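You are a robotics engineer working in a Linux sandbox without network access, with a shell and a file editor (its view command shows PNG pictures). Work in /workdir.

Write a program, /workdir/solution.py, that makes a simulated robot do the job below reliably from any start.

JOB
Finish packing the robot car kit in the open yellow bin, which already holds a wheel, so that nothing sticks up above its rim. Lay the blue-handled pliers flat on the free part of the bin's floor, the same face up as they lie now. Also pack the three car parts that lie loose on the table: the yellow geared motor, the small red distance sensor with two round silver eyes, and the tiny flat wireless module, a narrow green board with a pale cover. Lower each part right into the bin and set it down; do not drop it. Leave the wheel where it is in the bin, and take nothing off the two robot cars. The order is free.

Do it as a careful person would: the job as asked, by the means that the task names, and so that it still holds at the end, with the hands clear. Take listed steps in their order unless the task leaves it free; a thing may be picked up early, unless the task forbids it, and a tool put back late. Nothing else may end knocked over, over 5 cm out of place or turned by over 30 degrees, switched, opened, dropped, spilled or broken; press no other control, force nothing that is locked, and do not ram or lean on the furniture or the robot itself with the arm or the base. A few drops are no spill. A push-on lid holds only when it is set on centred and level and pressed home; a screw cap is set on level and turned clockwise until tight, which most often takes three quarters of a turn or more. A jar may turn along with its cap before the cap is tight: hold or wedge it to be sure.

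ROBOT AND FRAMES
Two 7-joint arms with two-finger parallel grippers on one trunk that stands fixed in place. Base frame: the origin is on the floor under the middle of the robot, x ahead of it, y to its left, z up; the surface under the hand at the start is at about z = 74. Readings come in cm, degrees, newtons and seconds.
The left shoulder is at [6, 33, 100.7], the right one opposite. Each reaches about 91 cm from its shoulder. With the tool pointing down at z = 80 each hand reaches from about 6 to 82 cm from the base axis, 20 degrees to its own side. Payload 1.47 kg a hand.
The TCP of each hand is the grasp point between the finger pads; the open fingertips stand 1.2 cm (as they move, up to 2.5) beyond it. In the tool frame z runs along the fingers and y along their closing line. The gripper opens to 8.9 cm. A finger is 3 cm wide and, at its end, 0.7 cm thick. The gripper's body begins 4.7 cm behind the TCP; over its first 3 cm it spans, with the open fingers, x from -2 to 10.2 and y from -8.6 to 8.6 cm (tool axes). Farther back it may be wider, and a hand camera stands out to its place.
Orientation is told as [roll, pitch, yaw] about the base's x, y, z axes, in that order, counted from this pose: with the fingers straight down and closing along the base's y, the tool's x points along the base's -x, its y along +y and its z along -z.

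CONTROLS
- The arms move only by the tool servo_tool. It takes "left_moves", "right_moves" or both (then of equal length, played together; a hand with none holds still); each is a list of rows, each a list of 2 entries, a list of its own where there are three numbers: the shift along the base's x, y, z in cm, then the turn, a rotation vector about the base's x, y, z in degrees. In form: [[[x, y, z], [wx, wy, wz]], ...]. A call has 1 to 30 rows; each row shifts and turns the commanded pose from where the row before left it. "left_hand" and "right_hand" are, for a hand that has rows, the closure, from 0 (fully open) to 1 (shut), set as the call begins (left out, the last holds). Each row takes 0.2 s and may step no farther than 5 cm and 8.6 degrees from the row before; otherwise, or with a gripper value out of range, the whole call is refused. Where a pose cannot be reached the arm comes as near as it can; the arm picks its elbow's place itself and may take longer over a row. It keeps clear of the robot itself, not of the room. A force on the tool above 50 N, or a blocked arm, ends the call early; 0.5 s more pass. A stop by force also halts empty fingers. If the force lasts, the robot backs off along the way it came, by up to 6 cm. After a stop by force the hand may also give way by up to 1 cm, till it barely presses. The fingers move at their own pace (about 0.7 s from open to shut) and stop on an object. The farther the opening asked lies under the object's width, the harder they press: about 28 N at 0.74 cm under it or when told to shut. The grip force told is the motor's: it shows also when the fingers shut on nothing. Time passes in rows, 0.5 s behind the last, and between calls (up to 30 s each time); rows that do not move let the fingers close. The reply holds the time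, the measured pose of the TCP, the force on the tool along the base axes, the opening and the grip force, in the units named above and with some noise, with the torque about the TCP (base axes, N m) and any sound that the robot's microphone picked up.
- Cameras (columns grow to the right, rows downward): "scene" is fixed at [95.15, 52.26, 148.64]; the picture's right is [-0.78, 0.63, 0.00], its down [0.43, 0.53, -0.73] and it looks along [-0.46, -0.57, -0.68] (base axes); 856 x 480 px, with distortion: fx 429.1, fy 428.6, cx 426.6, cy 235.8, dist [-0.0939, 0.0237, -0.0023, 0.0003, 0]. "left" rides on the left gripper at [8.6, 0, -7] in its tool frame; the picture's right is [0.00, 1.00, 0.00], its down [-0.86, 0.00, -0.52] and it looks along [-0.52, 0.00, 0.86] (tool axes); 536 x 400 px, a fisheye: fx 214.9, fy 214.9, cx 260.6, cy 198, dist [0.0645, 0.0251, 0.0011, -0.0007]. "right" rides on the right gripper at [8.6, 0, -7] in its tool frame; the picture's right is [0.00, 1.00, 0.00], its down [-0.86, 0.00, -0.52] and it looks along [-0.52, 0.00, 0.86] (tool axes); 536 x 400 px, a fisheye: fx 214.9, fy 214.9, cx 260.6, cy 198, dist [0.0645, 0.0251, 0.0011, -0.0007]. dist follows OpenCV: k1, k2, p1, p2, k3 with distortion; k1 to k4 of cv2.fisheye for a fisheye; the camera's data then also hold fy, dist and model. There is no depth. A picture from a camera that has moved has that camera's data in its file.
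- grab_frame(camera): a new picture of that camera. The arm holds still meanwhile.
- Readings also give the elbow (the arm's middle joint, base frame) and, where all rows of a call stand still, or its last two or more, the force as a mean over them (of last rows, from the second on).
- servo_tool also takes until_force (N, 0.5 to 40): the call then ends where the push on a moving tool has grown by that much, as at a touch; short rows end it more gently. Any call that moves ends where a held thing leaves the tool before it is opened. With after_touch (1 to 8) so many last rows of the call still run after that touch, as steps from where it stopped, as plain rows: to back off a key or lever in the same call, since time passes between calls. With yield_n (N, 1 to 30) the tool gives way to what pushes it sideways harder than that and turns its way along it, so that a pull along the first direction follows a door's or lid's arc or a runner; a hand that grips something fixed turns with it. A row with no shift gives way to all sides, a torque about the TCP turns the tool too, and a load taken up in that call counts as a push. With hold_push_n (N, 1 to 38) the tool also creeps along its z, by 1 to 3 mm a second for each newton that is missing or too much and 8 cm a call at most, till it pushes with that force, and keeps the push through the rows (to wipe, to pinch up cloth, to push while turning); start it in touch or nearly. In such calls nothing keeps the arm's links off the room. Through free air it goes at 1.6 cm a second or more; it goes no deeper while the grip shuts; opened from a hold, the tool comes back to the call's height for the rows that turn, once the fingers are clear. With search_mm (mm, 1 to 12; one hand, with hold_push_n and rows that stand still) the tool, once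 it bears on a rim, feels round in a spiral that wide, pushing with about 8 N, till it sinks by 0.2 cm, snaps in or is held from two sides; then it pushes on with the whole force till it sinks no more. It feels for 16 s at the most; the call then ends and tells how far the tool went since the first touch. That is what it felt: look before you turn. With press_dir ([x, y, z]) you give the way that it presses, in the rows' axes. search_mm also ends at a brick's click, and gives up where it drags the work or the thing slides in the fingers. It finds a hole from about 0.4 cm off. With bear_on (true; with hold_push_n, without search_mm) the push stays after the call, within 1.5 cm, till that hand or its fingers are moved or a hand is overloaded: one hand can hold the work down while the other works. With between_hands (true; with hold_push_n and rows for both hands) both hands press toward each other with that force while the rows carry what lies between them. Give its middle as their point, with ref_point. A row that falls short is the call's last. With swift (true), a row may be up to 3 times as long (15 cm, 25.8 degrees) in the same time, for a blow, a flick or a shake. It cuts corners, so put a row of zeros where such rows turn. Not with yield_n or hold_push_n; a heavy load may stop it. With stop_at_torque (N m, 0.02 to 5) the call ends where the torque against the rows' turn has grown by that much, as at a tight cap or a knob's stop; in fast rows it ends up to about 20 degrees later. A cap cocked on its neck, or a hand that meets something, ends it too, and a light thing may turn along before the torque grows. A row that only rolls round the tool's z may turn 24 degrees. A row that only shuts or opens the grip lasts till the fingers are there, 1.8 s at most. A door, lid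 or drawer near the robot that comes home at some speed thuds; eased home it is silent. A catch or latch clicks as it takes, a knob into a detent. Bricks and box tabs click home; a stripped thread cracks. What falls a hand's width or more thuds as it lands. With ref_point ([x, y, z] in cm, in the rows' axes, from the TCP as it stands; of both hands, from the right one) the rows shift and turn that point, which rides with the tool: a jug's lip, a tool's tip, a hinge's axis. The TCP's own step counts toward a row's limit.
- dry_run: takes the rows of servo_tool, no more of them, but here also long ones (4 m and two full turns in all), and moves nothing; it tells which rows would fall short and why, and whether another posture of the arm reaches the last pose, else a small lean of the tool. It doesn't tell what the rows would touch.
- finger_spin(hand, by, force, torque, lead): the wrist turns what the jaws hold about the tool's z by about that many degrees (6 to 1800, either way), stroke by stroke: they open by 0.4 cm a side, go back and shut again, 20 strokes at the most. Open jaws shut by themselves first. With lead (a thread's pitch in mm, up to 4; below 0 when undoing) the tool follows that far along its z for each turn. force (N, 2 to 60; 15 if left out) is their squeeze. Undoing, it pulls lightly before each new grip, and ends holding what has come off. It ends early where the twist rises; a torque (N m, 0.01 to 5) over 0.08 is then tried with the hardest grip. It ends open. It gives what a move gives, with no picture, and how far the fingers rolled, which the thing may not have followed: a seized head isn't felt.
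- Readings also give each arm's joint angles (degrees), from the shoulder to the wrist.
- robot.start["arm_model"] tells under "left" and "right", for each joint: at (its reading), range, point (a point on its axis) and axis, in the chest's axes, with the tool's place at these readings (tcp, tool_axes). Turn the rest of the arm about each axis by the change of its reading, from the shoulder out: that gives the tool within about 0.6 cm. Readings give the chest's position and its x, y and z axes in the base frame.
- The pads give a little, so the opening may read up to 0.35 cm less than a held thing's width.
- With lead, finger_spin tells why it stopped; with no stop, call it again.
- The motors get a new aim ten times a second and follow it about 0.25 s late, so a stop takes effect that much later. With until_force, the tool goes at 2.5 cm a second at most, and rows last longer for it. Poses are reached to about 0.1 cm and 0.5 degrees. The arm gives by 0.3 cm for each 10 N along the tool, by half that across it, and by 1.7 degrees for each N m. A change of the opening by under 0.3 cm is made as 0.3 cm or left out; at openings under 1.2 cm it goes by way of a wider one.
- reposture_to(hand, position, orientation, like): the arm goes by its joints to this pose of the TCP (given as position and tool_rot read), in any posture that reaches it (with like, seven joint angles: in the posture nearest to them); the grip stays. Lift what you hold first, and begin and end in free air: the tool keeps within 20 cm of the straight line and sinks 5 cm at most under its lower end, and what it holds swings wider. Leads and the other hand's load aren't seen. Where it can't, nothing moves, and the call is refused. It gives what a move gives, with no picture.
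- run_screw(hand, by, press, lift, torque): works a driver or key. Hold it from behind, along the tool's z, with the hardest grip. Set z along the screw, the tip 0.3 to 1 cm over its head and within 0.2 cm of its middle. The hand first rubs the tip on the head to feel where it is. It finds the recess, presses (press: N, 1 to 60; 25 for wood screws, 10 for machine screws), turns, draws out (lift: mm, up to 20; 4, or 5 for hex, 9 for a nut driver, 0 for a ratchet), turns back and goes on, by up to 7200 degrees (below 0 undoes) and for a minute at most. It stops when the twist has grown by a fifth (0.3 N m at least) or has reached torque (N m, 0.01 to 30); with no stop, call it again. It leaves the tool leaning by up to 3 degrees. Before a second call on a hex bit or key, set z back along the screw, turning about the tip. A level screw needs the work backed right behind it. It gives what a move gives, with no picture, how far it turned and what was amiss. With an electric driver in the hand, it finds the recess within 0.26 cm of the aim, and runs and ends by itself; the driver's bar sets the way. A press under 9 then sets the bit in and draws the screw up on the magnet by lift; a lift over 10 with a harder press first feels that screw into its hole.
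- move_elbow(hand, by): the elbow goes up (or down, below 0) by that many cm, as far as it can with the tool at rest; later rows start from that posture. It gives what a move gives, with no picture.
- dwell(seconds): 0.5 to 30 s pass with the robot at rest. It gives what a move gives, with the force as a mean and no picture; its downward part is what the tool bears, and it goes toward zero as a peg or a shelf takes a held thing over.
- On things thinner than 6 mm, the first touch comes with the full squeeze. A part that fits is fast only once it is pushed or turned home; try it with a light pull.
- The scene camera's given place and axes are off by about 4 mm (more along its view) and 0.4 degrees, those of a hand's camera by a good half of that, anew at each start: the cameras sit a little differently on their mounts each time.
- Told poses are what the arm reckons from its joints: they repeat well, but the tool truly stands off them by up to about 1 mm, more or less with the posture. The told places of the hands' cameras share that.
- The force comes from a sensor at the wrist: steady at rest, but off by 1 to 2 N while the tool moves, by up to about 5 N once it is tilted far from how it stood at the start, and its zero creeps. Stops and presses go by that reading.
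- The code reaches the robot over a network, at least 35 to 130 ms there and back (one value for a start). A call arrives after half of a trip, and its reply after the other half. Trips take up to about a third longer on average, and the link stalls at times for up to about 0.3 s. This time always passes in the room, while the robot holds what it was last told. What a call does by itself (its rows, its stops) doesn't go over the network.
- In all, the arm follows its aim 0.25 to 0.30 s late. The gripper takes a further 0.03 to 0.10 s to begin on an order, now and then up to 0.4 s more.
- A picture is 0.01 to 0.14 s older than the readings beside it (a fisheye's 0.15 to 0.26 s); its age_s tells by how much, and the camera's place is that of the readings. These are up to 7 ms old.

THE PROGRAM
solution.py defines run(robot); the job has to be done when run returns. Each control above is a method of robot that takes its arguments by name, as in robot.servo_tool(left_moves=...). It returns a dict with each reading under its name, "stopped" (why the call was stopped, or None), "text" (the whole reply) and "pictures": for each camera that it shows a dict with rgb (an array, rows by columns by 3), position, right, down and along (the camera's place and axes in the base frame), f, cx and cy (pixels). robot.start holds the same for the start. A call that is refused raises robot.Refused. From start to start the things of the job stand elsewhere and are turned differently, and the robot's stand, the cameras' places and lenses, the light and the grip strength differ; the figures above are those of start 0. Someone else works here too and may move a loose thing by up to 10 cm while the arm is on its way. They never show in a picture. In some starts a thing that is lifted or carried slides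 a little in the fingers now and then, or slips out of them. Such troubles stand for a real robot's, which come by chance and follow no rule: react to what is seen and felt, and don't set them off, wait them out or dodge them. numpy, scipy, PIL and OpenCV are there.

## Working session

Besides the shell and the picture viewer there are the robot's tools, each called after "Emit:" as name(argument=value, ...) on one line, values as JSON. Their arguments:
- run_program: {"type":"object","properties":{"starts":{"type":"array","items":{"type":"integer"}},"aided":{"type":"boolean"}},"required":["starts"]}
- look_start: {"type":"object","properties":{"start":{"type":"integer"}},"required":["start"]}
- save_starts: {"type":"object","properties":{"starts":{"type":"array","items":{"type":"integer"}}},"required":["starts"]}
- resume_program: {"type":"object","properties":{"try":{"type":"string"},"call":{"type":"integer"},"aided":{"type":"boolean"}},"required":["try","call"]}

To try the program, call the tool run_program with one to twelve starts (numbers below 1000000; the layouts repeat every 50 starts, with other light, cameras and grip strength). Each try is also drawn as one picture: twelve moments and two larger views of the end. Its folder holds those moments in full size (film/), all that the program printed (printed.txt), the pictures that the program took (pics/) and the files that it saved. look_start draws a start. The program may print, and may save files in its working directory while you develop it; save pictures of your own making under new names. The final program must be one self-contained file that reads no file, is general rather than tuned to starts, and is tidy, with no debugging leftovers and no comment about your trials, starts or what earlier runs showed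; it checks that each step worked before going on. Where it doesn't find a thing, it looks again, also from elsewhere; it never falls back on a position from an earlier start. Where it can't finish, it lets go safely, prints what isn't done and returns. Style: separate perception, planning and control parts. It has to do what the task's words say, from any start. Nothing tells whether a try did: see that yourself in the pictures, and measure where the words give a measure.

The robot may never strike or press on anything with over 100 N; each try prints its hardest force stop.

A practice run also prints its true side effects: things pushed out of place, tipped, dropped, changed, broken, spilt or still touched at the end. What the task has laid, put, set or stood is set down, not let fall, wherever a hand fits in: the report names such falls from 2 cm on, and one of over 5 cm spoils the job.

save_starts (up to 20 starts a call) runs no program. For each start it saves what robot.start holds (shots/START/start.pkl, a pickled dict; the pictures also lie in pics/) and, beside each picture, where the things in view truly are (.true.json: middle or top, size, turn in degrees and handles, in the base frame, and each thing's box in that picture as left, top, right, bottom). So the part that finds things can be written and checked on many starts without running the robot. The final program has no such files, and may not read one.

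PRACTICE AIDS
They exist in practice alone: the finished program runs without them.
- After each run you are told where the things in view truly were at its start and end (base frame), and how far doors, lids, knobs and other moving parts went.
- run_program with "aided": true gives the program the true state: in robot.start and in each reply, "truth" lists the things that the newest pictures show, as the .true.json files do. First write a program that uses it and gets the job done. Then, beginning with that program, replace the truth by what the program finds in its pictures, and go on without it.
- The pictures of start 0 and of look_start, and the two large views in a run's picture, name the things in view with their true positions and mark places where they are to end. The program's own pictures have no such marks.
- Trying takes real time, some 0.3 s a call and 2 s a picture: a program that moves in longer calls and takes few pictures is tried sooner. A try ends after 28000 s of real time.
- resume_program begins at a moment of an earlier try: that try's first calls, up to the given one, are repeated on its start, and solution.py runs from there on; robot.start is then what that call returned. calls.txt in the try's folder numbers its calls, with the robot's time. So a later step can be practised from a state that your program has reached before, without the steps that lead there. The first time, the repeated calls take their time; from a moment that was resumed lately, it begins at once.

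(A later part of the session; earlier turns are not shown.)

Emit:
run_program(starts=[4487,137,76,31418,237,287], aided=true)

```text
start 4487: the program ran to its end; ended at 1823 s after 896 calls; force stops 0; side effects: none; picture: runs/051_start4487/film.png
truly, at the start (base frame, cm): pliers middle [55.9, 9.6, 74.8], turned -85.0 degrees; parts bin top [31.0, -5.0, 74.4], turned 0.0 degrees; wireless module middle [84.8, 4.0, 74.3], turned 28.0 degrees; parts bin middle [31.0, -5.0, 80.2], turned 0.0 degrees; geared motor middle [45.8, -22.5, 75.1], turned -58.0 degrees; distance sensor middle [64.9, -23.4, 74.9], turned 157.0 degrees; spare wheel middle [34.4, 0.5, 75.6], turned -90.0 degrees; marker pen middle [48.0, 11.0, 74.9], turned -70.0 degrees; empty tape core middle [48.5, -30.5, 74.9], turned -90.0 degrees; cross screwdriver middle [47.5, 28.0, 75.5], turned -78.0 degrees; insulating tape middle [54.0, -24.0, 74.9], turned -90.0 degrees; tester plunger middle [52.5, -37.3, 75.9], slid to -0.0 (shut 0.0, open 0.8); battery tester middle [52.5, -41.5, 75.3], turned -90.0 degrees
truly, at the end (base frame, cm): pliers middle [27.7, -6.4, 75.2], turned -82.0 degrees; parts bin top [31.0, -5.0, 74.4], turned 0.0 degrees; wireless module middle [84.8, 4.0, 74.3], turned 28.0 degrees; parts bin middle [31.0, -5.0, 80.2], turned 0.0 degrees; geared motor middle [34.5, -6.2, 75.5], turned 138.0 degrees; distance sensor middle [35.0, -10.9, 75.3], turned 154.0 degrees; kitchen scale tare button middle [27.4, 53.5, 75.9], slid to -0.0 (shut 0.0, open 0.2); kitchen scale middle [36.0, 59.0, 74.9], turned -90.0 degrees; rechargeable battery middle [50.5, -54.6, 75.1], turned 0.0 degrees; tester plunger middle [52.5, -37.3, 75.9], slid to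 -0.0 (shut 0.0, open 0.8); cross screwdriver middle [47.5, 28.0, 75.5], turned -78.0 degrees; alkaline battery middle [53.0, 45.5, 75.1], turned -12.0 degrees; battery tester middle [52.5, -41.5, 75.3], turned -90.0 degrees; grey recycling tray middle [52.5, 44.0, 75.1], turned -90.0 degrees; empty tape core middle [48.5, -30.5, 74.9], turned -90.0 degrees; rechargeable battery middle [51.1, -57.3, 75.1], turned 0.0 degrees
truly, parts that move: tester plunger slides from 0 (shut) to 8 (open) mm: -0 at the start, -0 to -0 on the way, -0 at the end; kitchen scale tare button slides from 0 (shut) to 2 (open) mm: -0 at the start, -0 to -0 on the way, -0 at the end; test wheel turns from 0 (shut) to 360 (open) degrees: -0 at the start, -0 to -0 on the way, -0 at the end; upload button slides from 0 (shut) to 1 (open) mm: -0 at the start, -0 to -0 on the way, -0 at the end; drive wheel turns from 0 (shut) to 360 (open) degrees: -0 at the start, -0 to -0 on the way, -0 at the end; caster fork turns from 0 (shut) to 360 (open) degrees: -0.3 at the start, -0.3 to -0.3 on the way, -0.3 at the end; caster wheel turns from 0 (shut) to 360 (open) degrees: 2.8 at the start, -17.3 to 36.5 on the way, 36.5 at the end

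start 137: the program ran to its end; ended at 1043 s after 550 calls; force stops 0; side effects: none; picture: runs/051_start137/film.png
truly, at the start (base frame, cm): pliers middle [55.9, 9.6, 74.8], turned -85.0 degrees; parts bin top [31.0, -5.0, 74.4], turned 0.0 degrees; wireless module middle [84.8, 4.0, 74.3], turned 28.0 degrees; parts bin middle [31.0, -5.0, 80.2], turned 0.0 degrees; geared motor middle [45.8, -22.5, 75.1], turned -58.0 degrees; distance sensor middle [64.9, -23.4, 74.9], turned 157.0 degrees; spare wheel middle [34.4, 0.5, 75.6], turned -90.0 degrees; marker pen middle [48.0, 11.0, 74.9], turned -70.0 degrees; cross screwdriver middle [47.5, 28.0, 75.5], turned -78.0 degrees; empty tape core middle [48.5, -30.5, 74.9], turned -90.0 degrees; insulating tape middle [54.0, -24.0, 74.9], turned -90.0 degrees; tester plunger middle [52.5, -37.3, 75.9], slid to -0.0 (shut 0.0, open 0.8)
truly, at the end (base frame, cm): pliers middle [28.9, -6.9, 75.2], turned 84.0 degrees; parts bin top [31.0, -5.0, 74.4], turned 0.0 degrees; parts bin middle [31.0, -5.0, 80.2], turned 0.0 degrees; geared motor middle [34.3, -5.6, 75.5], turned 90.0 degrees; distance sensor middle [34.7, -9.4, 75.3], turned -3.0 degrees; kitchen scale tare button middle [27.4, 53.5, 75.9], slid to -0.0 (shut 0.0, open 0.2); kitchen scale middle [36.0, 59.0, 74.9], turned -90.0 degrees; rechargeable battery middle [50.5, -54.6, 75.1], turned 0.0 degrees; tester plunger middle [52.5, -37.3, 75.9], slid to -0.0 (shut 0.0, open 0.8); cross screwdriver middle [47.5, 28.0, 75.5], turned -78.0 degrees; battery tester middle [52.5, -41.5, 75.3], turned -90.0 degrees; alkaline battery middle [53.0, 45.5, 75.1], turned -12.0 degrees; empty tape core middle [48.5, -30.5, 74.9],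 turned -90.0 degrees; grey recycling tray middle [52.5, 44.0, 75.1], turned -90.0 degrees; rechargeable battery middle [51.1, -57.3, 75.1], turned 0.0 degrees; rechargeable battery middle [50.5, -60.0, 75.1], turned 0.0 degrees
truly, parts that move: tester plunger slides from 0 (shut) to 8 (open) mm: -0 at the start, -0 to -0 on the way, -0 at the end; kitchen scale tare button slides from 0 (shut) to 2 (open) mm: -0 at the start, -0 to -0 on the way, -0 at the end; test wheel turns from 0 (shut) to 360 (open) degrees: -0 at the start, -0 to -0 on the way, -0 at the end; upload button slides from 0 (shut) to 1 (open) mm: -0 at the start, -0 to -0 on the way, -0 at the end; drive wheel turns from 0 (shut) to 360 (open) degrees: -0 at the start, -0 to -0 on the way, -0 at the end; caster wheel turns from 0 (shut) to 360 (open) degrees: 6.5 at the start, -38.3 to 6.5 on the way, -25.6 at the end

start 76: the program ran to its end; ended at 1041 s after 517 calls; force stops 0; side effects: none; picture: runs/051_start76/film.png
truly, at the start (base frame, cm): pliers middle [65.2, 1.8, 74.8], turned -86.0 degrees; parts bin top [51.0, 5.0, 74.4], turned 0.0 degrees; wireless module middle [83.7, -3.9, 74.3], turned -76.0 degrees; parts bin middle [51.0, 5.0, 80.2], turned 0.0 degrees; geared motor middle [42.0, -11.9, 75.1], turned -90.0 degrees; distance sensor middle [88.0, 5.0, 74.9], turned 75.0 degrees; spare wheel middle [54.4, 10.5, 75.6], turned -90.0 degrees
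truly, at the end (base frame, cm): pliers middle [47.4, 3.2, 75.2], turned -85.0 degrees; parts bin top [51.0, 5.0, 74.4], turned 0.0 degrees; wireless module middle [53.7, -2.0, 74.7], turned -122.0 degrees; parts bin middle [51.0, 5.0, 80.2], turned 0.0 degrees; geared motor middle [54.3, 3.6, 75.5], turned 138.0 degrees; distance sensor middle [52.4, -1.8, 75.6], turned -111.0 degrees; kitchen scale tare button middle [47.4, 63.5, 75.9], slid to -0.0 (shut 0.0, open 0.2)
truly, parts that move: kitchen scale tare button slides from 0 (shut) to 2 (open) mm: -0 at the start, -0 to -0 on the way, -0 at the end; tester plunger slides from 0 (shut) to 8 (open) mm: -0 at the start, -0 to -0 on the way, -0 at the end; test wheel turns from 0 (shut) to 360 (open) degrees: -0 at the start, -0 to -0 on the way, -0 at the end; drive wheel turns from 0 (shut) to 360 (open) degrees: -0 at the start, -0 to -0 on the way, -0 at the end; upload button slides from 0 (shut) to 1 (open) mm: -0 at the start, -0 to -0 on the way, -0 at the end

start 31418: the program ran to its end; ended at 441 s after 175 calls; force stops 0; side effects: none; picture: runs/051_start31418/film.png
truly, at the start (base frame, cm): pliers middle [67.3, 13.3, 74.8], turned 79.0 degrees; parts bin top [46.0, 15.0, 74.4], turned 0.0 degrees; wireless module middle [86.2, 6.6, 74.3], turned -101.0 degrees; parts bin middle [46.0, 15.0, 80.2], turned 0.0 degrees; geared motor middle [43.8, -4.7, 75.1], turned -121.0 degrees; distance sensor middle [78.1, 11.3, 74.9], turned 18.0 degrees; spare wheel middle [49.4, 20.5, 75.6], turned -90.0 degrees; marker pen middle [63.0, 31.0, 74.9], turned -70.0 degrees; empty tape core middle [63.5, -10.5, 74.9], turned -90.0 degrees
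truly, at the end (base frame, cm): pliers middle [42.3, 13.2, 75.2], turned -84.0 degrees; parts bin top [46.0, 15.0, 74.4], turned 0.0 degrees; wireless module middle [48.5, 8.5, 74.7], turned -118.0 degrees; parts bin middle [46.0, 15.0, 80.2], turned 0.0 degrees; geared motor middle [49.4, 13.9, 75.5], turned 138.0 degrees; distance sensor middle [49.6, 5.7, 75.4], turned -25.0 degrees
truly, parts that move: tester plunger slides from 0 (shut) to 8 (open) mm: -0 at the start, -0 to -0 on the way, -0 at the end; test wheel turns from 0 (shut) to 360 (open) degrees: -0 at the start, -0 to -0 on the way, -0 at the end; voltage dial turns from 0 (shut) to 270 (open) degrees: 0 at the start, 0 to 0 on the way, 0 at the end; supply switch turns from -12 (shut) to 12 (open) degrees: -12 at the start, -12 to -12 on the way, -12 at the end; drive wheel turns from 0 (shut) to 360 (open) degrees: -0 at the start, -0 to -0 on the way, -0 at the end

start 237: the program ran to its end; ended at 1913 s after 1123 calls; force stops 0; side effects: none; picture: runs/051_start237/film.png
truly, at the start (base frame, cm): pliers middle [55.9, 9.6, 74.8], turned -85.0 degrees; parts bin top [31.0, -5.0, 74.4], turned 0.0 degrees; wireless module middle [84.8, 4.0, 74.3], turned 28.0 degrees; parts bin middle [31.0, -5.0, 80.2], turned 0.0 degrees; geared motor middle [45.8, -22.5, 75.1], turned -58.0 degrees; distance sensor middle [64.9, -23.4, 74.9], turned 157.0 degrees; spare wheel middle [34.4, 0.5, 75.6], turned -90.0 degrees; empty tape core middle [48.5, -30.5, 74.9], turned -90.0 degrees; marker pen middle [48.0, 11.0, 74.9], turned -70.0 degrees; insulating tape middle [54.0, -24.0, 74.9], turned -90.0 degrees
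truly, at the end (base frame, cm): pliers middle [28.9, -7.2, 75.2], turned 84.0 degrees; parts bin top [31.0, -5.0, 74.4], turned 0.0 degrees; wireless module middle [86.0, 1.3, 74.3], turned 0.0 degrees; parts bin middle [31.0, -5.0, 80.2], turned 0.0 degrees; geared motor middle [34.2, -5.6, 75.5], turned 90.0 degrees; distance sensor middle [34.6, -9.5, 75.3], turned -4.0 degrees; rechargeable battery middle [50.5, -54.6, 75.1], turned 0.0 degrees; tester plunger middle [52.5, -37.3, 75.9], slid to -0.0 (shut 0.0, open 0.8); cross screwdriver middle [47.5, 28.0, 75.5], turned -78.0 degrees; alkaline battery middle [53.0, 45.5, 75.1], turned -12.0 degrees; battery tester middle [52.5, -41.5, 75.3], turned -90.0 degrees; grey recycling tray middle [52.5, 44.0, 75.1], turned -90.0 degrees; empty tape core middle [48.5, -30.5, 74.9], turned -90.0 degrees; rechargeable battery middle [51.1, -57.3, 75.1], turned 0.0 degrees; rechargeable battery middle [50.5, -60.0, 75.1], turned 0.0 degrees; blue battery tray middle [50.5, -60.0, 75.1], turned -90.0 degrees
truly, parts that move: tester plunger slides from 0 (shut) to 8 (open) mm: -0 at the start, -0 to -0 on the way, -0 at the end; kitchen scale tare button slides from 0 (shut) to 2 (open) mm: -0 at the start, -0 to -0 on the way, -0 at the end; test wheel turns from 0 (shut) to 360 (open) degrees: -0 at the start, -0 to -0 on the way, -0 at the end; upload button slides from 0 (shut) to 1 (open) mm: -0 at the start, -0 to -0 on the way, -0 at the end; caster fork turns from 0 (shut) to 360 (open) degrees: -0.3 at the start, -0.3 to 23.2 on the way, 15.3 at the end; caster wheel turns from 0 (shut) to 360 (open) degrees: 2.8 at the start, -75.3 to 2.8 on the way, -37.3 at the end; drive wheel turns from 0 (shut) to 360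 (open) degrees: -0 at the start, -0 to -0 on the way, -0 at the end; run button slides from 0 (shut) to 2 (open) mm: -0 at the start, -0 to -0 on the way, -0 at the end

start 287: the program ran to its end; ended at 1005 s after 556 calls; force stops 0; side effects: none; picture: runs/051_start287/film.png
truly, at the start (base frame, cm): pliers middle [55.9, 9.6, 74.8], turned -85.0 degrees; parts bin top [31.0, -5.0, 74.4], turned 0.0 degrees; wireless module middle [84.8, 4.0, 74.3], turned 28.0 degrees; parts bin middle [31.0, -5.0, 80.2], turned 0.0 degrees; geared motor middle [45.8, -22.5, 75.1], turned -58.0 degrees; distance sensor middle [64.9, -23.4, 74.9], turned 157.0 degrees; empty tape core middle [48.5, -30.5, 74.9], turned -90.0 degrees; spare wheel middle [34.4, 0.5, 75.6], turned -90.0 degrees; tester plunger middle [52.5, -37.3, 75.9], slid to -0.0 (shut 0.0, open 0.8); marker pen middle [48.0, 11.0, 74.9], turned -70.0 degrees; insulating tape middle [54.0, -24.0, 74.9], turned -90.0 degrees; battery tester middle [52.5, -41.5, 75.3], turned -90.0 degrees; cross screwdriver middle [47.5, 28.0, 75.5], turned -78.0 degrees
truly, at the end (base frame, cm): pliers middle [27.4, -6.6, 75.2], turned -85.0 degrees; parts bin top [31.0, -5.0, 74.4], turned 0.0 degrees; wireless module middle [32.3, -13.3, 74.7], turned -105.0 degrees; parts bin middle [31.0, -5.0, 80.2], turned 0.0 degrees; geared motor middle [34.2, -5.5, 75.5], turned 90.0 degrees; distance sensor middle [33.5, -9.0, 75.3], turned -3.0 degrees; rechargeable battery middle [50.5, -54.6, 75.1], turned 0.0 degrees; tester plunger middle [52.5, -37.3, 75.9], slid to -0.0 (shut 0.0, open 0.8); cross screwdriver middle [47.5, 28.0, 75.5], turned -78.0 degrees; battery tester middle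 [52.5, -41.5, 75.3], turned -90.0 degrees; alkaline battery middle [53.0, 45.5, 75.1], turned -12.0 degrees; empty tape core middle [48.5, -30.5, 74.9], turned -90.0 degrees; grey recycling tray middle [52.5, 44.0, 75.1], turned -90.0 degrees; rechargeable battery middle [51.1, -57.3, 75.1], turned 0.0 degrees; rechargeable battery middle [50.5, -60.0, 75.1], turned 0.0 degrees; blue battery tray middle [50.5, -60.0, 75.1], turned -90.0 degrees
truly, parts that move: tester plunger slides from 0 (shut) to 8 (open) mm: -0 at the start, -0 to -0 on the way, -0 at the end; kitchen scale tare button slides from 0 (shut) to 2 (open) mm: -0 at the start, -0 to -0 on the way, -0 at the end; test wheel turns from 0 (shut) to 360 (open) degrees: -0 at the start, -0 to -0 on the way, -0 at the end; upload button slides from 0 (shut) to 1 (open) mm: -0 at the start, -0 to -0 on the way, -0 at the end; caster wheel turns from 0 (shut) to 360 (open) degrees: 2.8 at the start, -15.5 to 9.1 on the way, -10.2 at the end; drive wheel turns from 0 (shut) to 360 (open) degrees: -0 at the start, -0 to -0 on the way, -0 at the end; caster fork turns from 0 (shut) to 360 (open) degrees: -0.3 at the start, -0.3 to -0.3 on the way, -0.3 at the end
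```

```bash
cd /workdir; for s in 4487 237 137 76 287; do echo "=== $s"; grep -v -E "pushes|carry w|measure_bin|confirm|put_on_table|let_go" runs/051_start$s/log.txt | cut -c1-170 | awk '/plan wirele|plan geared/ && n++>0 {exit} {print}' ; done
```

```text
=== 4487
[ 45|38] survey [31.03 -4.98] -0.1 true [31.0, -5.0] 0.0 wheel [3.5 5.5] wire - | plie 0.91 [56.82  9.57] | gear 0.74 [ 45.85 -22.47] | dist 0.87 [ 64.87 -23.4 ]
[ 45|38] plan geared right site [0.5  0.   1.83] flip -1 skew 0 tilt 0 lean 0 play 1.0 strain 0.44 cost 1.21 lvl 0.4 -> [ 2.5  -0.75] [180.   0.  -5.]
[ 45|38] plan distan right site [0.  0.  1.6] flip 1 skew 0 tilt -10 lean 0 play 1.0 strain 0.45 cost 1.50 lvl 0.4 -> [ 2.75 -4.  ] [180.   0.   5.]
[275|158] search #12-39 0.70 [85.15  3.67]
[361|189] plan pliers left site [-2.    1.92  1.44] flip 1 skew 0 tilt 10 lean 0 play 0.6 strain 0.08 cost 1.44 lvl 0.4 -> [-1.    0.75] [90. 10. 10.]
[409|195] close_in #48 0.93 err [ 0.07 -0.06  0.  ] -1 tilt 1/0
[422|201] pinch w 1.55 held [2.05 1.69 2.43]
[436|205] lower True early 0.01 at [33.61 17.82  2.96] [151.  11.  10.] F [-0.2 -0.5 -1.9] w 1.52
[439|207] !! LAID READY 1 48 -25 0.00 [65.72  9.85]
[524|249] search #57-59 0.93 [65.94  9.78]
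[553|255] close_in #60 0.93 err [ 0.2  -0.03  0.  ] 1 tilt 1/0
[565|261] pinch w 1.36 held [ 2.63 -2.    6.06]
[565|261] !! RAKE r u-6 tilt 34 Pull [-25, 18, 13, 18, 6] from [85.1  3.7] to [68.8 11.3]
[573|264]   held #61 w 1.36 err [ 0.42 -0.67  1.31] -3 tilt 22/19
[573|264]   setback they have swung open in measure_load
[573|265] !! car moved max 0.0 end 0.0
[575|267]   held #62 w 1.36 err [ 0.42 -0.67  1.32] -3 tilt 22/19
[575|267] !! pliers: they have swung open
[587|271] lower True early 0.21 at [28.07 -4.26  2.98] [145.  47. -15.] F [-0.1 -0.6 -1.6] w 1.36
[605|284] search #63-65 0.78 [65.93 -9.33]
[605|284] plan pliers right site [-2.    1.92  1.44] flip 1 skew 0 tilt 10 lean 0 play 0.6 strain 0.08 cost 1.48 lvl 0.4 -> [-1.    0.75] [90. 10. 10.]
[620|289] close_in #66 0.76 err [0.17 0.09 0.  ] 1 tilt 1/0
[627|292]   setback the fingertips did not meet the surface where it should be in pinch
[631|294] !! pliers: the fingertips did not meet the surface where it should be
[631|294] !! LAID READY 1 48 -25 0.00 [65.79 -9.29]
[714|333] search #74-76 0.77 [65.82 -9.32]
[744|338] close_in #77 0.75 err [0.02 0.13 0.  ] 2 tilt 1/0
[759|344] pinch w 1.36 held [-4.05  1.99  4.88]
[759|344] !! RAKE r u-6 tilt -16 Pull [-25, 18, 13, 18, 6] from [85.1  3.7] to [68.8 11.3]
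[766|347]   held #78 w 1.36 err [ 0.38 -0.68  1.4 ] -4 tilt 22/19
[766|347] measure_load err [-0.3  -0.98  1.4 ] -9 tilt 22/19
[805|406]   setback they push the clutter along in 
[819|410] !! car moved max 1.3 end 0.8
[820|412]   held #79 w 1.36 err [-0.62 -0.45  0.09] -5 tilt 8/19
[820|412] !! pliers: they push the clutter along
[830|416] lower True early 0.78 at [27.51 -4.08  3.14] [-29. -30.  10.] F [-0.4  0.  -0.7] w 1.36
[847|429] search #80-82 0.77 [66.12 -7.99]
[847|429] plan pliers right site [-2.   -1.92  1.44] flip -1 skew 0 tilt -10 lean 0 play 0.6 strain 0.08 cost 1.50 lvl 0.4 -> [-0.75 -3.75] [ 90. -10.  10.]
[865|434] close_in #83 0.76 err [0.91 1.33 0.  ] -24 tilt 1/0
[871|436]   setback stopped in row 15 (right hand): the force on the tool change in pinch
[874|438] !! pliers: stopped in row 15 (right hand): the force on the tool changed by as much as was asked; the commanded pose now lies on the row's line, as far along as
[874|438] !! LAID READY -1 -30 -25 0.00 [65.85 -8.17]
[984|518] search #84-104 0.62 [85.06  3.84]
[1066|557] search #112-114 0.76 [66.18 -8.02]
[1104|562] close_in #115 0.75 err [1.07 1.45 0.  ] -25 tilt 1/0
[1115|567]   setback the fingers closed to 0.0 cm in pinch
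[1118|569] !! pliers: the fingers closed to 0.0 cm
[1131|580] search #116-118 0.76 [66.18 -7.98]
[1131|580] plan pliers right site [-2.   -1.92  1.44] flip 1 skew 0 tilt 10 lean 0 play 0.6 strain 0.08 cost 1.50 lvl 0.4 -> [-0.75 -3.75] [-90.  10. -10.]
[1144|585] close_in #119 0.74 err [1.16 1.4  0.  ] -25 tilt 1/0
[1151|588]   setback the fingertips did not meet the surface where it should be in pinch
[1154|590] !! pliers: the fingertips did not meet the surface where it should be
[1154|590] !! LAID READY 1 48 -30 0.00 [66.  -8.1]
[1231|629] search #127-129 0.77 [66.15 -7.94]
[1269|634] close_in #130 0.76 err [1.17 1.57 0.  ] -28 tilt 1/0
[1282|640] pinch w 1.36 held [2.59 2.02 5.99]
[1282|640] !! RAKE r u-6 tilt 33 Pull [-5, 15, 13, 16, 6] from [85.1  3.8] to [70.1  5.1]
[1291|643]   held #131 w 1.36 err [0.4  2.39 1.56] -25 tilt 22/19
[1291|643]   setback they have swung open in measure_load
[1291|644] !! car moved max 0.0 end 0.8
[1292|646]   held #132 w 1.36 err [0.4  2.39 1.55] -25 tilt 22/19
[1292|646] !! pliers: they have swung open
[1304|650] lower True early 0.46 at [31.17  3.1   2.99] [140.  47.  15.] F [-0.9  0.5 -0.7] w 1.36
[1320|663] search #133-135 0.77 [62.87 -9.69]
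[1320|663] plan pliers right site [-3.2  -1.92  1.44] flip -1 skew 0 tilt -10 lean 0 play 0.6 strain 0.48 cost 1.93 lvl 0.4 -> [-0.75 -4.75] [ 90. -10.  10.]
[1333|668] close_in #136 0.76 err [0.07 0.01 0.  ] 1 tilt 1/0
[1346|674] pinch w 1.43 held [-3.21  1.61  2.63]
[1361|678] lower True early -0.00 at [31.09 -5.14  2.94] [ -1. -11.  10.] F [ 0.2 -0.3 -1.1] w 1.43
[1364|680] !! LAID READY 1 48 -5 0.00 [65.73 -8.31]
[1432|719] search #144-146 0.92 [65.84 -8.16]
[1464|724] close_in #147 0.92 err [0.   0.07 0.  ] 0 tilt 1/0
[1477|730] pinch w 1.36 held [2.52 1.96 6.01]
[1477|730] !! RAKE r u-6 tilt 34 Pull [-5, 15, 13, 16, 6] from [85.1  3.8] to [70.1  5.1]
[1485|733]   held #148 w 1.36 err [0.44 2.57 1.61] -24 tilt 23/19
[1485|733]   setback they have swung open in measure_load
[1485|734] !! car moved max 0.0 end 0.8
[1486|736]   held #149 w 1.36 err [0.43 2.57 1.61] -24 tilt 23/19
[1486|736] !! pliers: they have swung open
[1499|740] lower True early -0.02 at [27.28 -0.38  2.99] [-174.   47.   15.] F [-0.4 -0.5  0.9] w 1.36
[1515|753] search #150-152 0.76 [64.49 -8.51]
[1515|753] plan pliers right site [-3.2  -1.92  1.44] flip 1 skew 0 tilt 10 lean 0 play 0.6 strain 0.48 cost 1.94 lvl 0.4 -> [-0.75 -4.75] [-90.  10. -10.]
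[1527|758] close_in #153 0.76 err [-0.03  1.77  0.  ] -26 tilt 1/0
[1537|763]   setback the fingers closed to 0.0 cm in pinch
[1541|765] !! pliers: the fingers closed to 0.0 cm
[1541|765] !! LAID READY 1 48 -5 0.00 [64.41 -8.7 ]
[1541|765]   setback there is no room for the hand at it in 
[1541|765] !! wireless module: there is no room for the hand at it
[1554|776] search #154-156 0.76 [64.38 -8.44]
[1554|776] plan pliers right site [-3.2  -1.92  1.44] flip -1 skew 0 tilt -10 lean 0 play 0.6 strain 0.48 cost 1.94 lvl 0.4 -> [-0.75 -4.75] [ 90. -10.  10.]
[1570|781] close_in #157 0.76 err [-0.24  1.73  0.  ] -25 tilt 1/0
[1580|786]   setback the fingers closed to 0.0 cm in pinch
[1584|788] !! pliers: the fingers closed to 0.0 cm
[1599|799] search #158-160 0.76 [64.44 -8.48]
[1599|799] plan pliers right site [-2.   -1.92  1.44] flip -1 skew 0 tilt 10 lean 0 play 0.6 strain 0.08 cost 2.05 lvl 0.4 -> [-0.5 -3.5] [90. 10. 10.]
[1615|804] close_in #161 0.75 err [-0.22  1.79  0.  ] -25 tilt 1/0
[1620|806]   setback stopped in row 14 (right hand): the force on the tool change in pinch
[1623|808] !! pliers: stopped in row 14 (right hand): the force on the tool changed by as much as was asked; the commanded pose now lies on the row's line, as far along a
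[1639|819] search #162-164 0.76 [64.45 -8.46]
[1639|819] plan pliers right site [-2.    1.92  1.44] flip 1 skew 0 tilt -10 lean 0 play 0.6 strain 0.16 cost 2.09 lvl 0.4 -> [-0.5  0.5] [ 90. -10.  10.]
[1653|824] close_in #165 0.76 err [-0.24  2.04  0.  ] -27 tilt 1/0
[1665|830] pinch w 1.43 held [2.37 1.71 1.65]
[1672|833]   held #166 w 1.43 err [-0.13  0.   -0.12] -1 tilt 9/10
[1686|837] lower True early -0.07 at [-0.5   0.5   3.37] [ 90. -10.  10.] F [ 0.4  0.6 -1.5] w 1.43
=== 237
[ 42|38] survey [31.04 -5.03] -0.4 true [31.0, -5.0] 0.0 wheel [3.5 5.5] wire - | plie 0.91 [56.84  9.51] | gear 0.74 [ 45.82 -22.33] | dist 0.89 [ 64.97 -23.42]
[ 42|38] plan geared right site [0.5  0.   1.83] flip 1 skew 0 tilt 10 lean 0 play 1.0 strain 0.52 cost 1.26 lvl 0.4 -> [ 3.25 -1.  ] [180.  10.  -5.]
[ 42|38] plan distan right site [0.  0.  1.6] flip 1 skew 0 tilt -10 lean 0 play 1.0 strain 0.44 cost 1.49 lvl 0.4 -> [ 2.75 -4.  ] [180.   0.   5.]
[250|153] search #12-38 0.68 [85.08  3.86]
[376|190] close_in #47 0.92 err [ 0.05 -0.05  0.  ] -1 tilt 1/0
[389|196] pinch w 1.40 held [2.59 2.01 6.07]
[389|196] !! RAKE l u-6 tilt 29 Pull [-20, 18, 18, 16, 6] from [85.1  3.9] to [68.2 10. ]
[397|199]   held #48 w 1.36 err [1.37 2.22 1.6 ] -26 tilt 27/22
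[397|199]   setback they have swung open in measure_load
[397|200] !! car moved max 0.0 end 0.0
[398|202]   held #49 w 1.36 err [1.36 2.21 1.6 ] -26 tilt 27/22
[398|202] !! pliers: they have swung open
[411|206] lower True early 0.71 at [30.5  21.39  2.99] [105.  47.  15.] F [-2.2  1.6 -0.9] w 1.36
[427|219] search #50-52 0.76 [57.8   9.43]
[427|219] plan pliers left site [-2.    1.92  1.44] flip 1 skew 0 tilt 10 lean 0 play 0.6 strain 0.08 cost 1.44 lvl 0.4 -> [-1.    0.75] [90. 10. 10.]
[441|224] close_in #53 0.76 err [ 0.28 -0.1   0.  ] 1 tilt 1/0
[448|227]   setback the fingertips did not meet the surface where it should be in pinch
[452|229] !! pliers: the fingertips did not meet the surface where it should be
[452|229] !! LAID READY 1 48 -20 0.00 [57.77  9.35]
[540|271] search #62-64 0.76 [57.84  9.35]
[540|271] plan pliers left site [-2.   -1.92  1.44] flip 1 skew 0 tilt 10 lean 0 play 0.6 strain 0.28 cost 1.67 lvl 0.4 -> [-0.75 -3.75] [-90.  10. -10.]
[570|276] close_in #65 0.78 err [ 0.16 -0.07  0.  ] 2 tilt 1/0
[582|282] pinch w 1.56 held [ 1.95 -1.71  2.41]
[594|286] lower True early 0.02 at [28.74  7.87  2.96] [159.  11. -10.] F [-0.6 -0.3 -1.8] w 1.56
[597|288] !! LAID READY -1 -30 -25 0.00 [62.73  3.76]
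[676|330] search #74-76 0.92 [62.83  3.58]
[704|336] close_in #77 0.89 err [-0.41  0.05  0.  ] 1 tilt 1/0
[716|342] pinch w 1.36 held [-4.01  2.02  4.84]
[716|342] !! RAKE r u-6 tilt -16 Pull [-25, 18, 13, 19, 6] from [85.1  3.9] to [68.8 11.5]
[722|345]   held #78 w 1.36 err [-0.05 -0.56  1.49] -3 tilt 21/19
[722|345] measure_load err [-1.82  0.12  1.49] -11 tilt 21/19
[756|402]   setback they push the clutter along in 
[769|406] !! car moved max 1.7 end 1.0
[770|408]   held #79 w 1.36 err [-2.11  0.39  0.21] -7 tilt 8/19
[770|408] !! pliers: they push the clutter along
[782|412] lower True early 0.26 at [25.53  8.96  3.59] [-32. -31.   9.] F [ 0.4 -0.2 -1.6] w 1.36
[798|425] search #80-82 0.77 [63.15  3.03]
[798|425] plan pliers right site [-2.   -1.92  1.44] flip -1 skew 0 tilt -10 lean 0 play 0.6 strain 0.08 cost 1.51 lvl 0.4 -> [-0.75 -3.75] [ 90. -10.  10.]
[816|430] close_in #83 0.74 err [-0.09  0.07  0.  ] 1 tilt 1/0
[829|436] pinch w 1.52 held [-2.02  1.7   2.35]
[840|440] lower True early -0.03 at [27.22  6.37  2.94] [-21. -11.  10.] F [ 0.2 -0.1 -2.5] w 1.52
[843|442] !! LAID READY -1 -30 -25 0.00 [61.28  2.34]
[1038|568] search #84-113 0.75 [85.07  3.82]
[1135|615] search #123-125 0.92 [61.74  2.23]
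[1177|621] close_in #126 0.93 err [-0.05 -0.13  0.  ] 0 tilt 1/0
[1189|627] pinch w 1.40 held [ 2.61 -1.99  5.95]
[1189|627] !! RAKE r u-6 tilt 34 Pull [-25, 18, 13, 18, 6] from [85.1  3.8] to [68.8 11.4]
[1195|630]   held #127 w 1.40 err [ 0.23 -0.45  1.01] -2 tilt 24/19
[1195|630] measure_load err [-0.78 -0.    1.01] -4 tilt 24/19
 1.2 1.2 1.2 1.2 1.2 1.2 1.2 1.2 1.2 1.2 1.2 1.2 1.2 1.2 1.2 1.2 1.2 1.2 1.2 1.2 1.2 1.2 1.2 1.2 1.2 1.2 1.2]
[1275|771] !! car moved max 1.4 end 1.2
[1276|773]   held #128 w 1.36 err [-0.99  0.22  0.11] -1 tilt 3/16
[1289|777] lower True early 0.16 at [27.61  3.24  3.06] [143.  47. -14.] F [ 0.4 -0.2 -1.9] w 1.36
[1402|856] search #129-148 0.63 [50.24  3.82]
=== 137
[ 43|38] survey [31.01 -5.  ] -0.3 true [31.0, -5.0] 0.0 wheel [3.25 5.5 ] wire - | plie 0.92 [56.81  9.73] | gear 0.78 [ 45.97 -22.39] | dist 0.90 [ 65.05 -23.43]
[ 43|38] plan geared right site [0.5  0.   1.83] flip 1 skew 0 tilt 10 lean 0 play 1.0 strain 0.54 cost 1.28 lvl 0.4 -> [ 3.25 -1.  ] [180.  10.  -5.]
[ 43|38] plan distan right site [0.  0.  1.6] flip 1 skew 0 tilt -10 lean 0 play 1.0 strain 0.51 cost 1.56 lvl 0.4 -> [ 2.75 -4.  ] [180.   0.   5.]
[183|117] search #12-31 0.64 [85.12  3.69]
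[256|145] plan pliers left site [-2.    1.92  1.44] flip 1 skew 0 tilt 10 lean 0 play 0.6 strain 0.08 cost 1.49 lvl 0.4 -> [-1.    0.75] [90. 10. 10.]
[315|152] close_in #39 0.92 err [ 0.01 -0.05  0.  ] -1 tilt 1/0
[328|158] pinch w 1.56 held [1.88 1.71 2.41]
[342|162] lower True early -0.00 at [33.73 16.35  2.96] [151.  11.  10.] F [ 0.1 -0.2 -2.3] w 1.56
[345|164] !! LAID READY 1 48 -25 0.00 [65.78  8.24]
[430|206] search #48-50 0.92 [66.07  8.13]
[461|212] close_in #51 0.94 err [ 0.15 -0.09  0.  ] 1 tilt 1/0
[474|218] pinch w 1.39 held [ 2.54 -2.02  6.08]
[474|218] !! RAKE r u-6 tilt 34 Pull [-25, 18, 13, 19, 6] from [85.1  3.7] to [68.8 11.3]
[480|221]   held #52 w 1.39 err [ 0.32 -0.39  1.23] -1 tilt 25/19
[480|221] measure_load err [-0.58 -0.02  1.23] -3 tilt 25/19
[518|286]   setback they push the clutter along in 
[533|291] !! car moved max 1.3 end 1.2
[535|293]   held #53 w 1.36 err [-0.79  0.28  0.24] -1 tilt 9/19
[535|293] !! pliers: they push the clutter along
[547|297] lower True early 0.45 at [27.46  2.87  3.16] [146.  47. -14.] F [ 1.1 -1.  -1.1] w 1.36
[562|310] search #54-56 0.78 [65.14 -2.37]
[562|310] plan pliers right site [-2.    1.92  1.44] flip 1 skew 0 tilt 10 lean 0 play 0.6 strain 0.08 cost 1.49 lvl 0.4 -> [-1.    0.75] [90. 10. 10.]
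[578|315] close_in #57 0.76 err [ 0.63 -0.07  0.  ] 1 tilt 1/0
[586|319]   setback the fingertips did not meet the surface where it should be in pinch
[589|321] !! pliers: the fingertips did not meet the surface where it should be
[589|321] !! LAID READY 1 48 -25 0.00 [65.65 -2.55]
[819|462]   setback it is not to be seen in search
[819|462] search #58-90 0.00 [85.12  3.69]
[819|462] !! wireless module: it is not to be seen
[850|473] search #91-93 0.75 [65.05 -2.62]
[850|473] plan pliers left site [-2.   -1.92  1.44] flip 1 skew 0 tilt 10 lean 0 play 0.6 strain 0.08 cost 1.52 lvl 0.4 -> [-0.75 -3.75] [-90.  10. -10.]
[863|478] close_in #94 0.78 err [ 0.3  -0.08  0.  ] 1 tilt 1/0
[876|484] pinch w 1.56 held [ 2.06 -1.71  2.39]
[883|487]   held #95 w 1.56 err [-0.07  0.29  0.21] 2 tilt 8/10
[898|491] lower True early -0.08 at [-0.75 -4.    3.39] [-90.  10. -10.] F [ 0.  -0.1 -2.5] w 1.56
=== 76
[ 41|38] survey [51.12  4.9 ] -0.5 true [51.0, 5.0] 0.0 wheel [3.5 5.5] wire 0.77 [83.94 -3.96] | plie 0.84 [66.13  1.65] | gear 0.71 [ 42.22 -11.91] | dist 0.88 [87.7  4
[ 41|38] plan geared right site [0.5  0.   1.83] flip 1 skew 0 tilt 10 lean -10 play 1.0 strain 0.92 cost 1.65 lvl 0.4 -> [ 3.25 -1.  ] [180.  10.  -5.]
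=== 287
[ 44|38] survey [30.95 -5.11] 0.1 true [31.0, -5.0] 0.0 wheel [3.5 5.5] wire - | plie 0.91 [56.85  9.5 ] | gear 0.78 [ 45.76 -22.37] | dist 0.89 [ 64.75 -23.44]
[ 44|38] plan geared right site [0.5  0.   1.83] flip -1 skew 0 tilt 0 lean 0 play 1.0 strain 0.43 cost 1.20 lvl 0.4 -> [ 2.5  -0.75] [180.   0.  -5.]
[ 44|38] plan distan right site [0.  0.  1.6] flip 1 skew 0 tilt -10 lean 0 play 1.0 strain 0.41 cost 1.46 lvl 0.4 -> [ 2.75 -4.  ] [180.   0.   5.]
[284|168] search #12-41 0.65 [85.26  3.53]
[361|199] plan pliers left site [-2.    1.92  1.44] flip 1 skew 0 tilt 10 lean 0 play 0.6 strain 0.08 cost 1.44 lvl 0.4 -> [-1.    0.75] [90. 10. 10.]
[406|205] close_in #50 0.92 err [ 0.05 -0.17  0.  ] -1 tilt 1/0
[418|211] pinch w 1.56 held [2.07 1.71 2.41]
[432|215] lower True early -0.03 at [33.73 16.3   2.95] [151.  11.  10.] F [ 0.   0.2 -0.8] w 1.52
[435|217] !! LAID READY 1 48 -25 0.00 [65.79  8.33]
[521|259] search #59-61 0.91 [66.05  8.15]
[546|265] close_in #62 0.93 err [ 0.11 -0.03  0.  ] 1 tilt 1/0
[560|271] pinch w 1.40 held [ 2.64 -2.    6.04]
[560|271] !! RAKE r u-6 tilt 34 Pull [-25, 18, 13, 16, 6] from [85.3  3.5] to [68.9 11.1]
[567|274]   held #63 w 1.40 err [ 0.15 -0.27  0.46] 0 tilt 20/19
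[567|274] measure_load err [-0.18 -0.2   0.46] -3 tilt 20/19
 0.4 0.4 0.4 0.4 0.4 0.4 0.4 0.4 0.4 0.4 0.4 0.4 0.4 0.4 0.4 0.4 0.4 0.4 0.4 0.4 0.4 0.4]
[647|405] !! car moved max 0.4 end 0.4
[648|407]   held #64 w 1.40 err [-0.23 -0.05 -0.  ] -2 tilt 12/16
[664|411] lower True early -0.05 at [28.44 -4.37  2.97] [146.  48. -14.] F [ 1.3 -0.8  2.2] w 1.40
[683|424] search #65-67 0.80 [71.44 10.83]
```

```bash
cd /workdir; ls runs/051_start4487/scene* runs/051_start137/scene* runs/051_start237/scene*; grep -A2 pushes runs/051_start137/log.txt runs/051_start237/log.txt | cut -c1-260 | head -30; cat dev/t_rake2.py; cat dev/t_map.py
```

```text
runs/051_start137/scene286.gz
runs/051_start137/scene319.gz
runs/051_start137/scene462.gz
runs/051_start237/scene1046.gz
runs/051_start237/scene199.gz
runs/051_start237/scene227.gz
runs/051_start237/scene402.gz
runs/051_start237/scene862.gz
runs/051_start4487/scene264.gz
runs/051_start4487/scene292.gz
runs/051_start4487/scene406.gz
runs/051_start4487/scene436.gz
runs/051_start4487/scene567.gz
runs/051_start4487/scene588.gz
runs/051_start4487/scene643.gz
runs/051_start4487/scene733.gz
runs/051_start4487/scene763.gz
runs/051_start4487/scene765.gz
runs/051_start4487/scene786.gz
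runs/051_start4487/scene806.gz
runs/051_start137/log.txt:[533|290] pushes [0.  0.  0.  0.  0.  0.  0.  0.  0.  0.  0.  0.  0.  0.  0.  0.  0.  0.  0.  0.  0.  0.  0.  0.  0.  0.  0.  0.  0.1 0.4 1.1 1.3]
runs/051_start137/log.txt-[533|291] !! car moved max 1.3 end 1.2
runs/051_start137/log.txt-[535|293]   held #53 w 1.36 err [-0.79  0.28  0.24] -1 tilt 9/19
--
runs/051_start237/log.txt:[397|199] pushes []
runs/051_start237/log.txt-[397|200] !! car moved max 0.0 end 0.0
runs/051_start237/log.txt-[398|202]   held #49 w 1.36 err [1.36 2.21 1.6 ] -26 tilt 27/22
--
runs/051_start237/log.txt:[769|405] pushes [0.  0.  0.  0.  0.  0.  0.  0.  0.  0.  0.  0.  0.  0.  0.  0.  0.  0.  0.  0.  0.  0.  0.  0.  0.  0.6 1.2 1.7]
runs/051_start237/log.txt-[769|406] !! car moved max 1.7 end 1.0
runs/051_start237/log.txt-[770|408]   held #79 w 1.36 err [-2.11  0.39  0.21] -7 tilt 8/19
--
runs/051_start237/log.txt:[1275|770] pushes [1.  1.  1.  1.  1.  1.  1.  1.  1.  1.  1.  1.  1.  1.  1.  1.  1.  1.  1.  1.  1.  1.  1.  1.  1.  1.  1.  0.9 0.9 1.4 1.2 1.2 1.2 1.2 1.2 1.2 1.2 1.2 1.2 1.2 1.2 1.2
runs/051_start237/log.txt- 1.2 1.2 1.2 1.2 1.2 1.2 1.2 1.2 1.2 1.2 1.2 1.2 1.2 1.2 1.2 1.2 1.2 1.2 1.2 1.2 1.2 1.2 1.2 1.2 1.2 1.2 1.2]
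runs/051_start237/log.txt-[1275|771] !! car moved max 1.4 end 1.2
from t_rake import *
import sys
CASES2=[(n,l,p,MODULE) for n,l,p in CASES]+[('033_start21',None,None,MODULE),('033_start26',None,None,SENSOR),('035_start29',None,None,MODULE),('035_start28',21,None,MODULE),('037_start37',38,{MODULE:MODULE.resting(84.96,3.72,10,0)},MODULE)]
if __name__=='__main__':
  for n,last,poses,kind in CASES2[int(sys.argv[1])::2]:
    sc=get(n,last,poses); m=sc.loose[kind]; t=time.time(); b=sc.bin_pose.position
    if kind is MODULE: sc.loose.pop(SENSOR,None)
    p,s=plan_rake(sc,m,K,[],[]); out='%s %s '%(n[4:],(m.pose.position-b)[:2].round(1))
    if p:
        g=p.grasp; ld=g.load(sc.loose[PLIERS].pose); ob=sc.obstacle_field(kind,PLIERS); H=headroom(ob)
        rooms=H(np.array([q.position for q in s.track])); pts=np.vstack([q.apply(PLIERS.points()) for q in s.pliers_poses()])
        out+='%s u%.0f v%+.0f f%d t%d %s| %s %s'%(p.hand[0],*g.site.point[:2],g.flip,g.tilt,'' if p.entry else 'MOVE ',type(s).__name__,[v for k,v in vars(s).items() if isinstance(v,(int,float))])
        out+=' | rooms %.1f min %.1f end %.1f pl %.1f intr %.0f hand %.1f caster %.1f end %s'%(rooms[0],rooms.min(),rooms[-1],H(pts).min(),intrusion(ob,H,s.pliers_poses(),PLIERS.points()),clearance(ob,sum(s.tool_legs(ld),[]),hand_points(1.4)),np.linalg.norm((pts-b)[:,:2]-[49,5.3],axis=1).min(),(s.track[-1].position-b)[:2].round(1))
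    print(out,'%.0fs'%(time.time()-t),flush=True)
from rv import *
def hm(sc,c,half=22,z=7,mark=None):
    cl=sc.clutter; ob=cl.obstacles(sc.bin_pose)
    i0,j0=np.round((c[:2]-cl.LOW[:2])/cl.CELL).astype(int); n=int(half/cl.CELL)
    sub=np.pad(ob,((n,n),(n,n),(0,0)))[i0:i0+2*n,j0:j0+2*n]
    ims=[]
    for lo,hi in((0,2),(3,6),(7,11),(12,22)):
        k=sub[:,:,int(lo*2):int(hi*2)].mean(2)
        im=np.where(k>0,150-150*k,255).astype(np.uint8)[::-1,::-1]
        im=cv2.cvtColor(cv2.resize(im,(300,300),interpolation=cv2.INTER_NEAREST),cv2.COLOR_GRAY2BGR)
        s=300/(2*half)
        for kind,sg in sc.loose.items():
            for p in sg.pose.apply(kind.points(.4)):
                cv2.circle(im,(int(150-(p[1]-c[1])*s),int(150-(p[0]-c[0])*s)),0,(0,160,0),-1)
        cv2.circle(im,(150,150),2,(255,0,255),-1)
        if mark is not None:
            for p in mark:
                if lo<=p[2]-74<hi: cv2.circle(im,(int(150-(p[1]-c[1])*s),int(150-(p[0]-c[0])*s)),0,(0,0,255),-1)
        cv2.putText(im,'z %d-%d'%(lo,hi),(3,14),0,.5,(255,0,0),1); cv2.rectangle(im,(0,0),(299,299),(255,0,0)); ims.append(im)
    return ims
if __name__=='__main__':
    ims=[]
    for f,c in(('017_start1/scene146.gz',[79.6,14.2]),('017_start15/scene123.gz',[81.4,11.9]),('017_start7/scene136.gz',[75.8,18.4])):
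        ims+=hm(load_scene(f)[0],np.array(c))
    save(ims,4)
```

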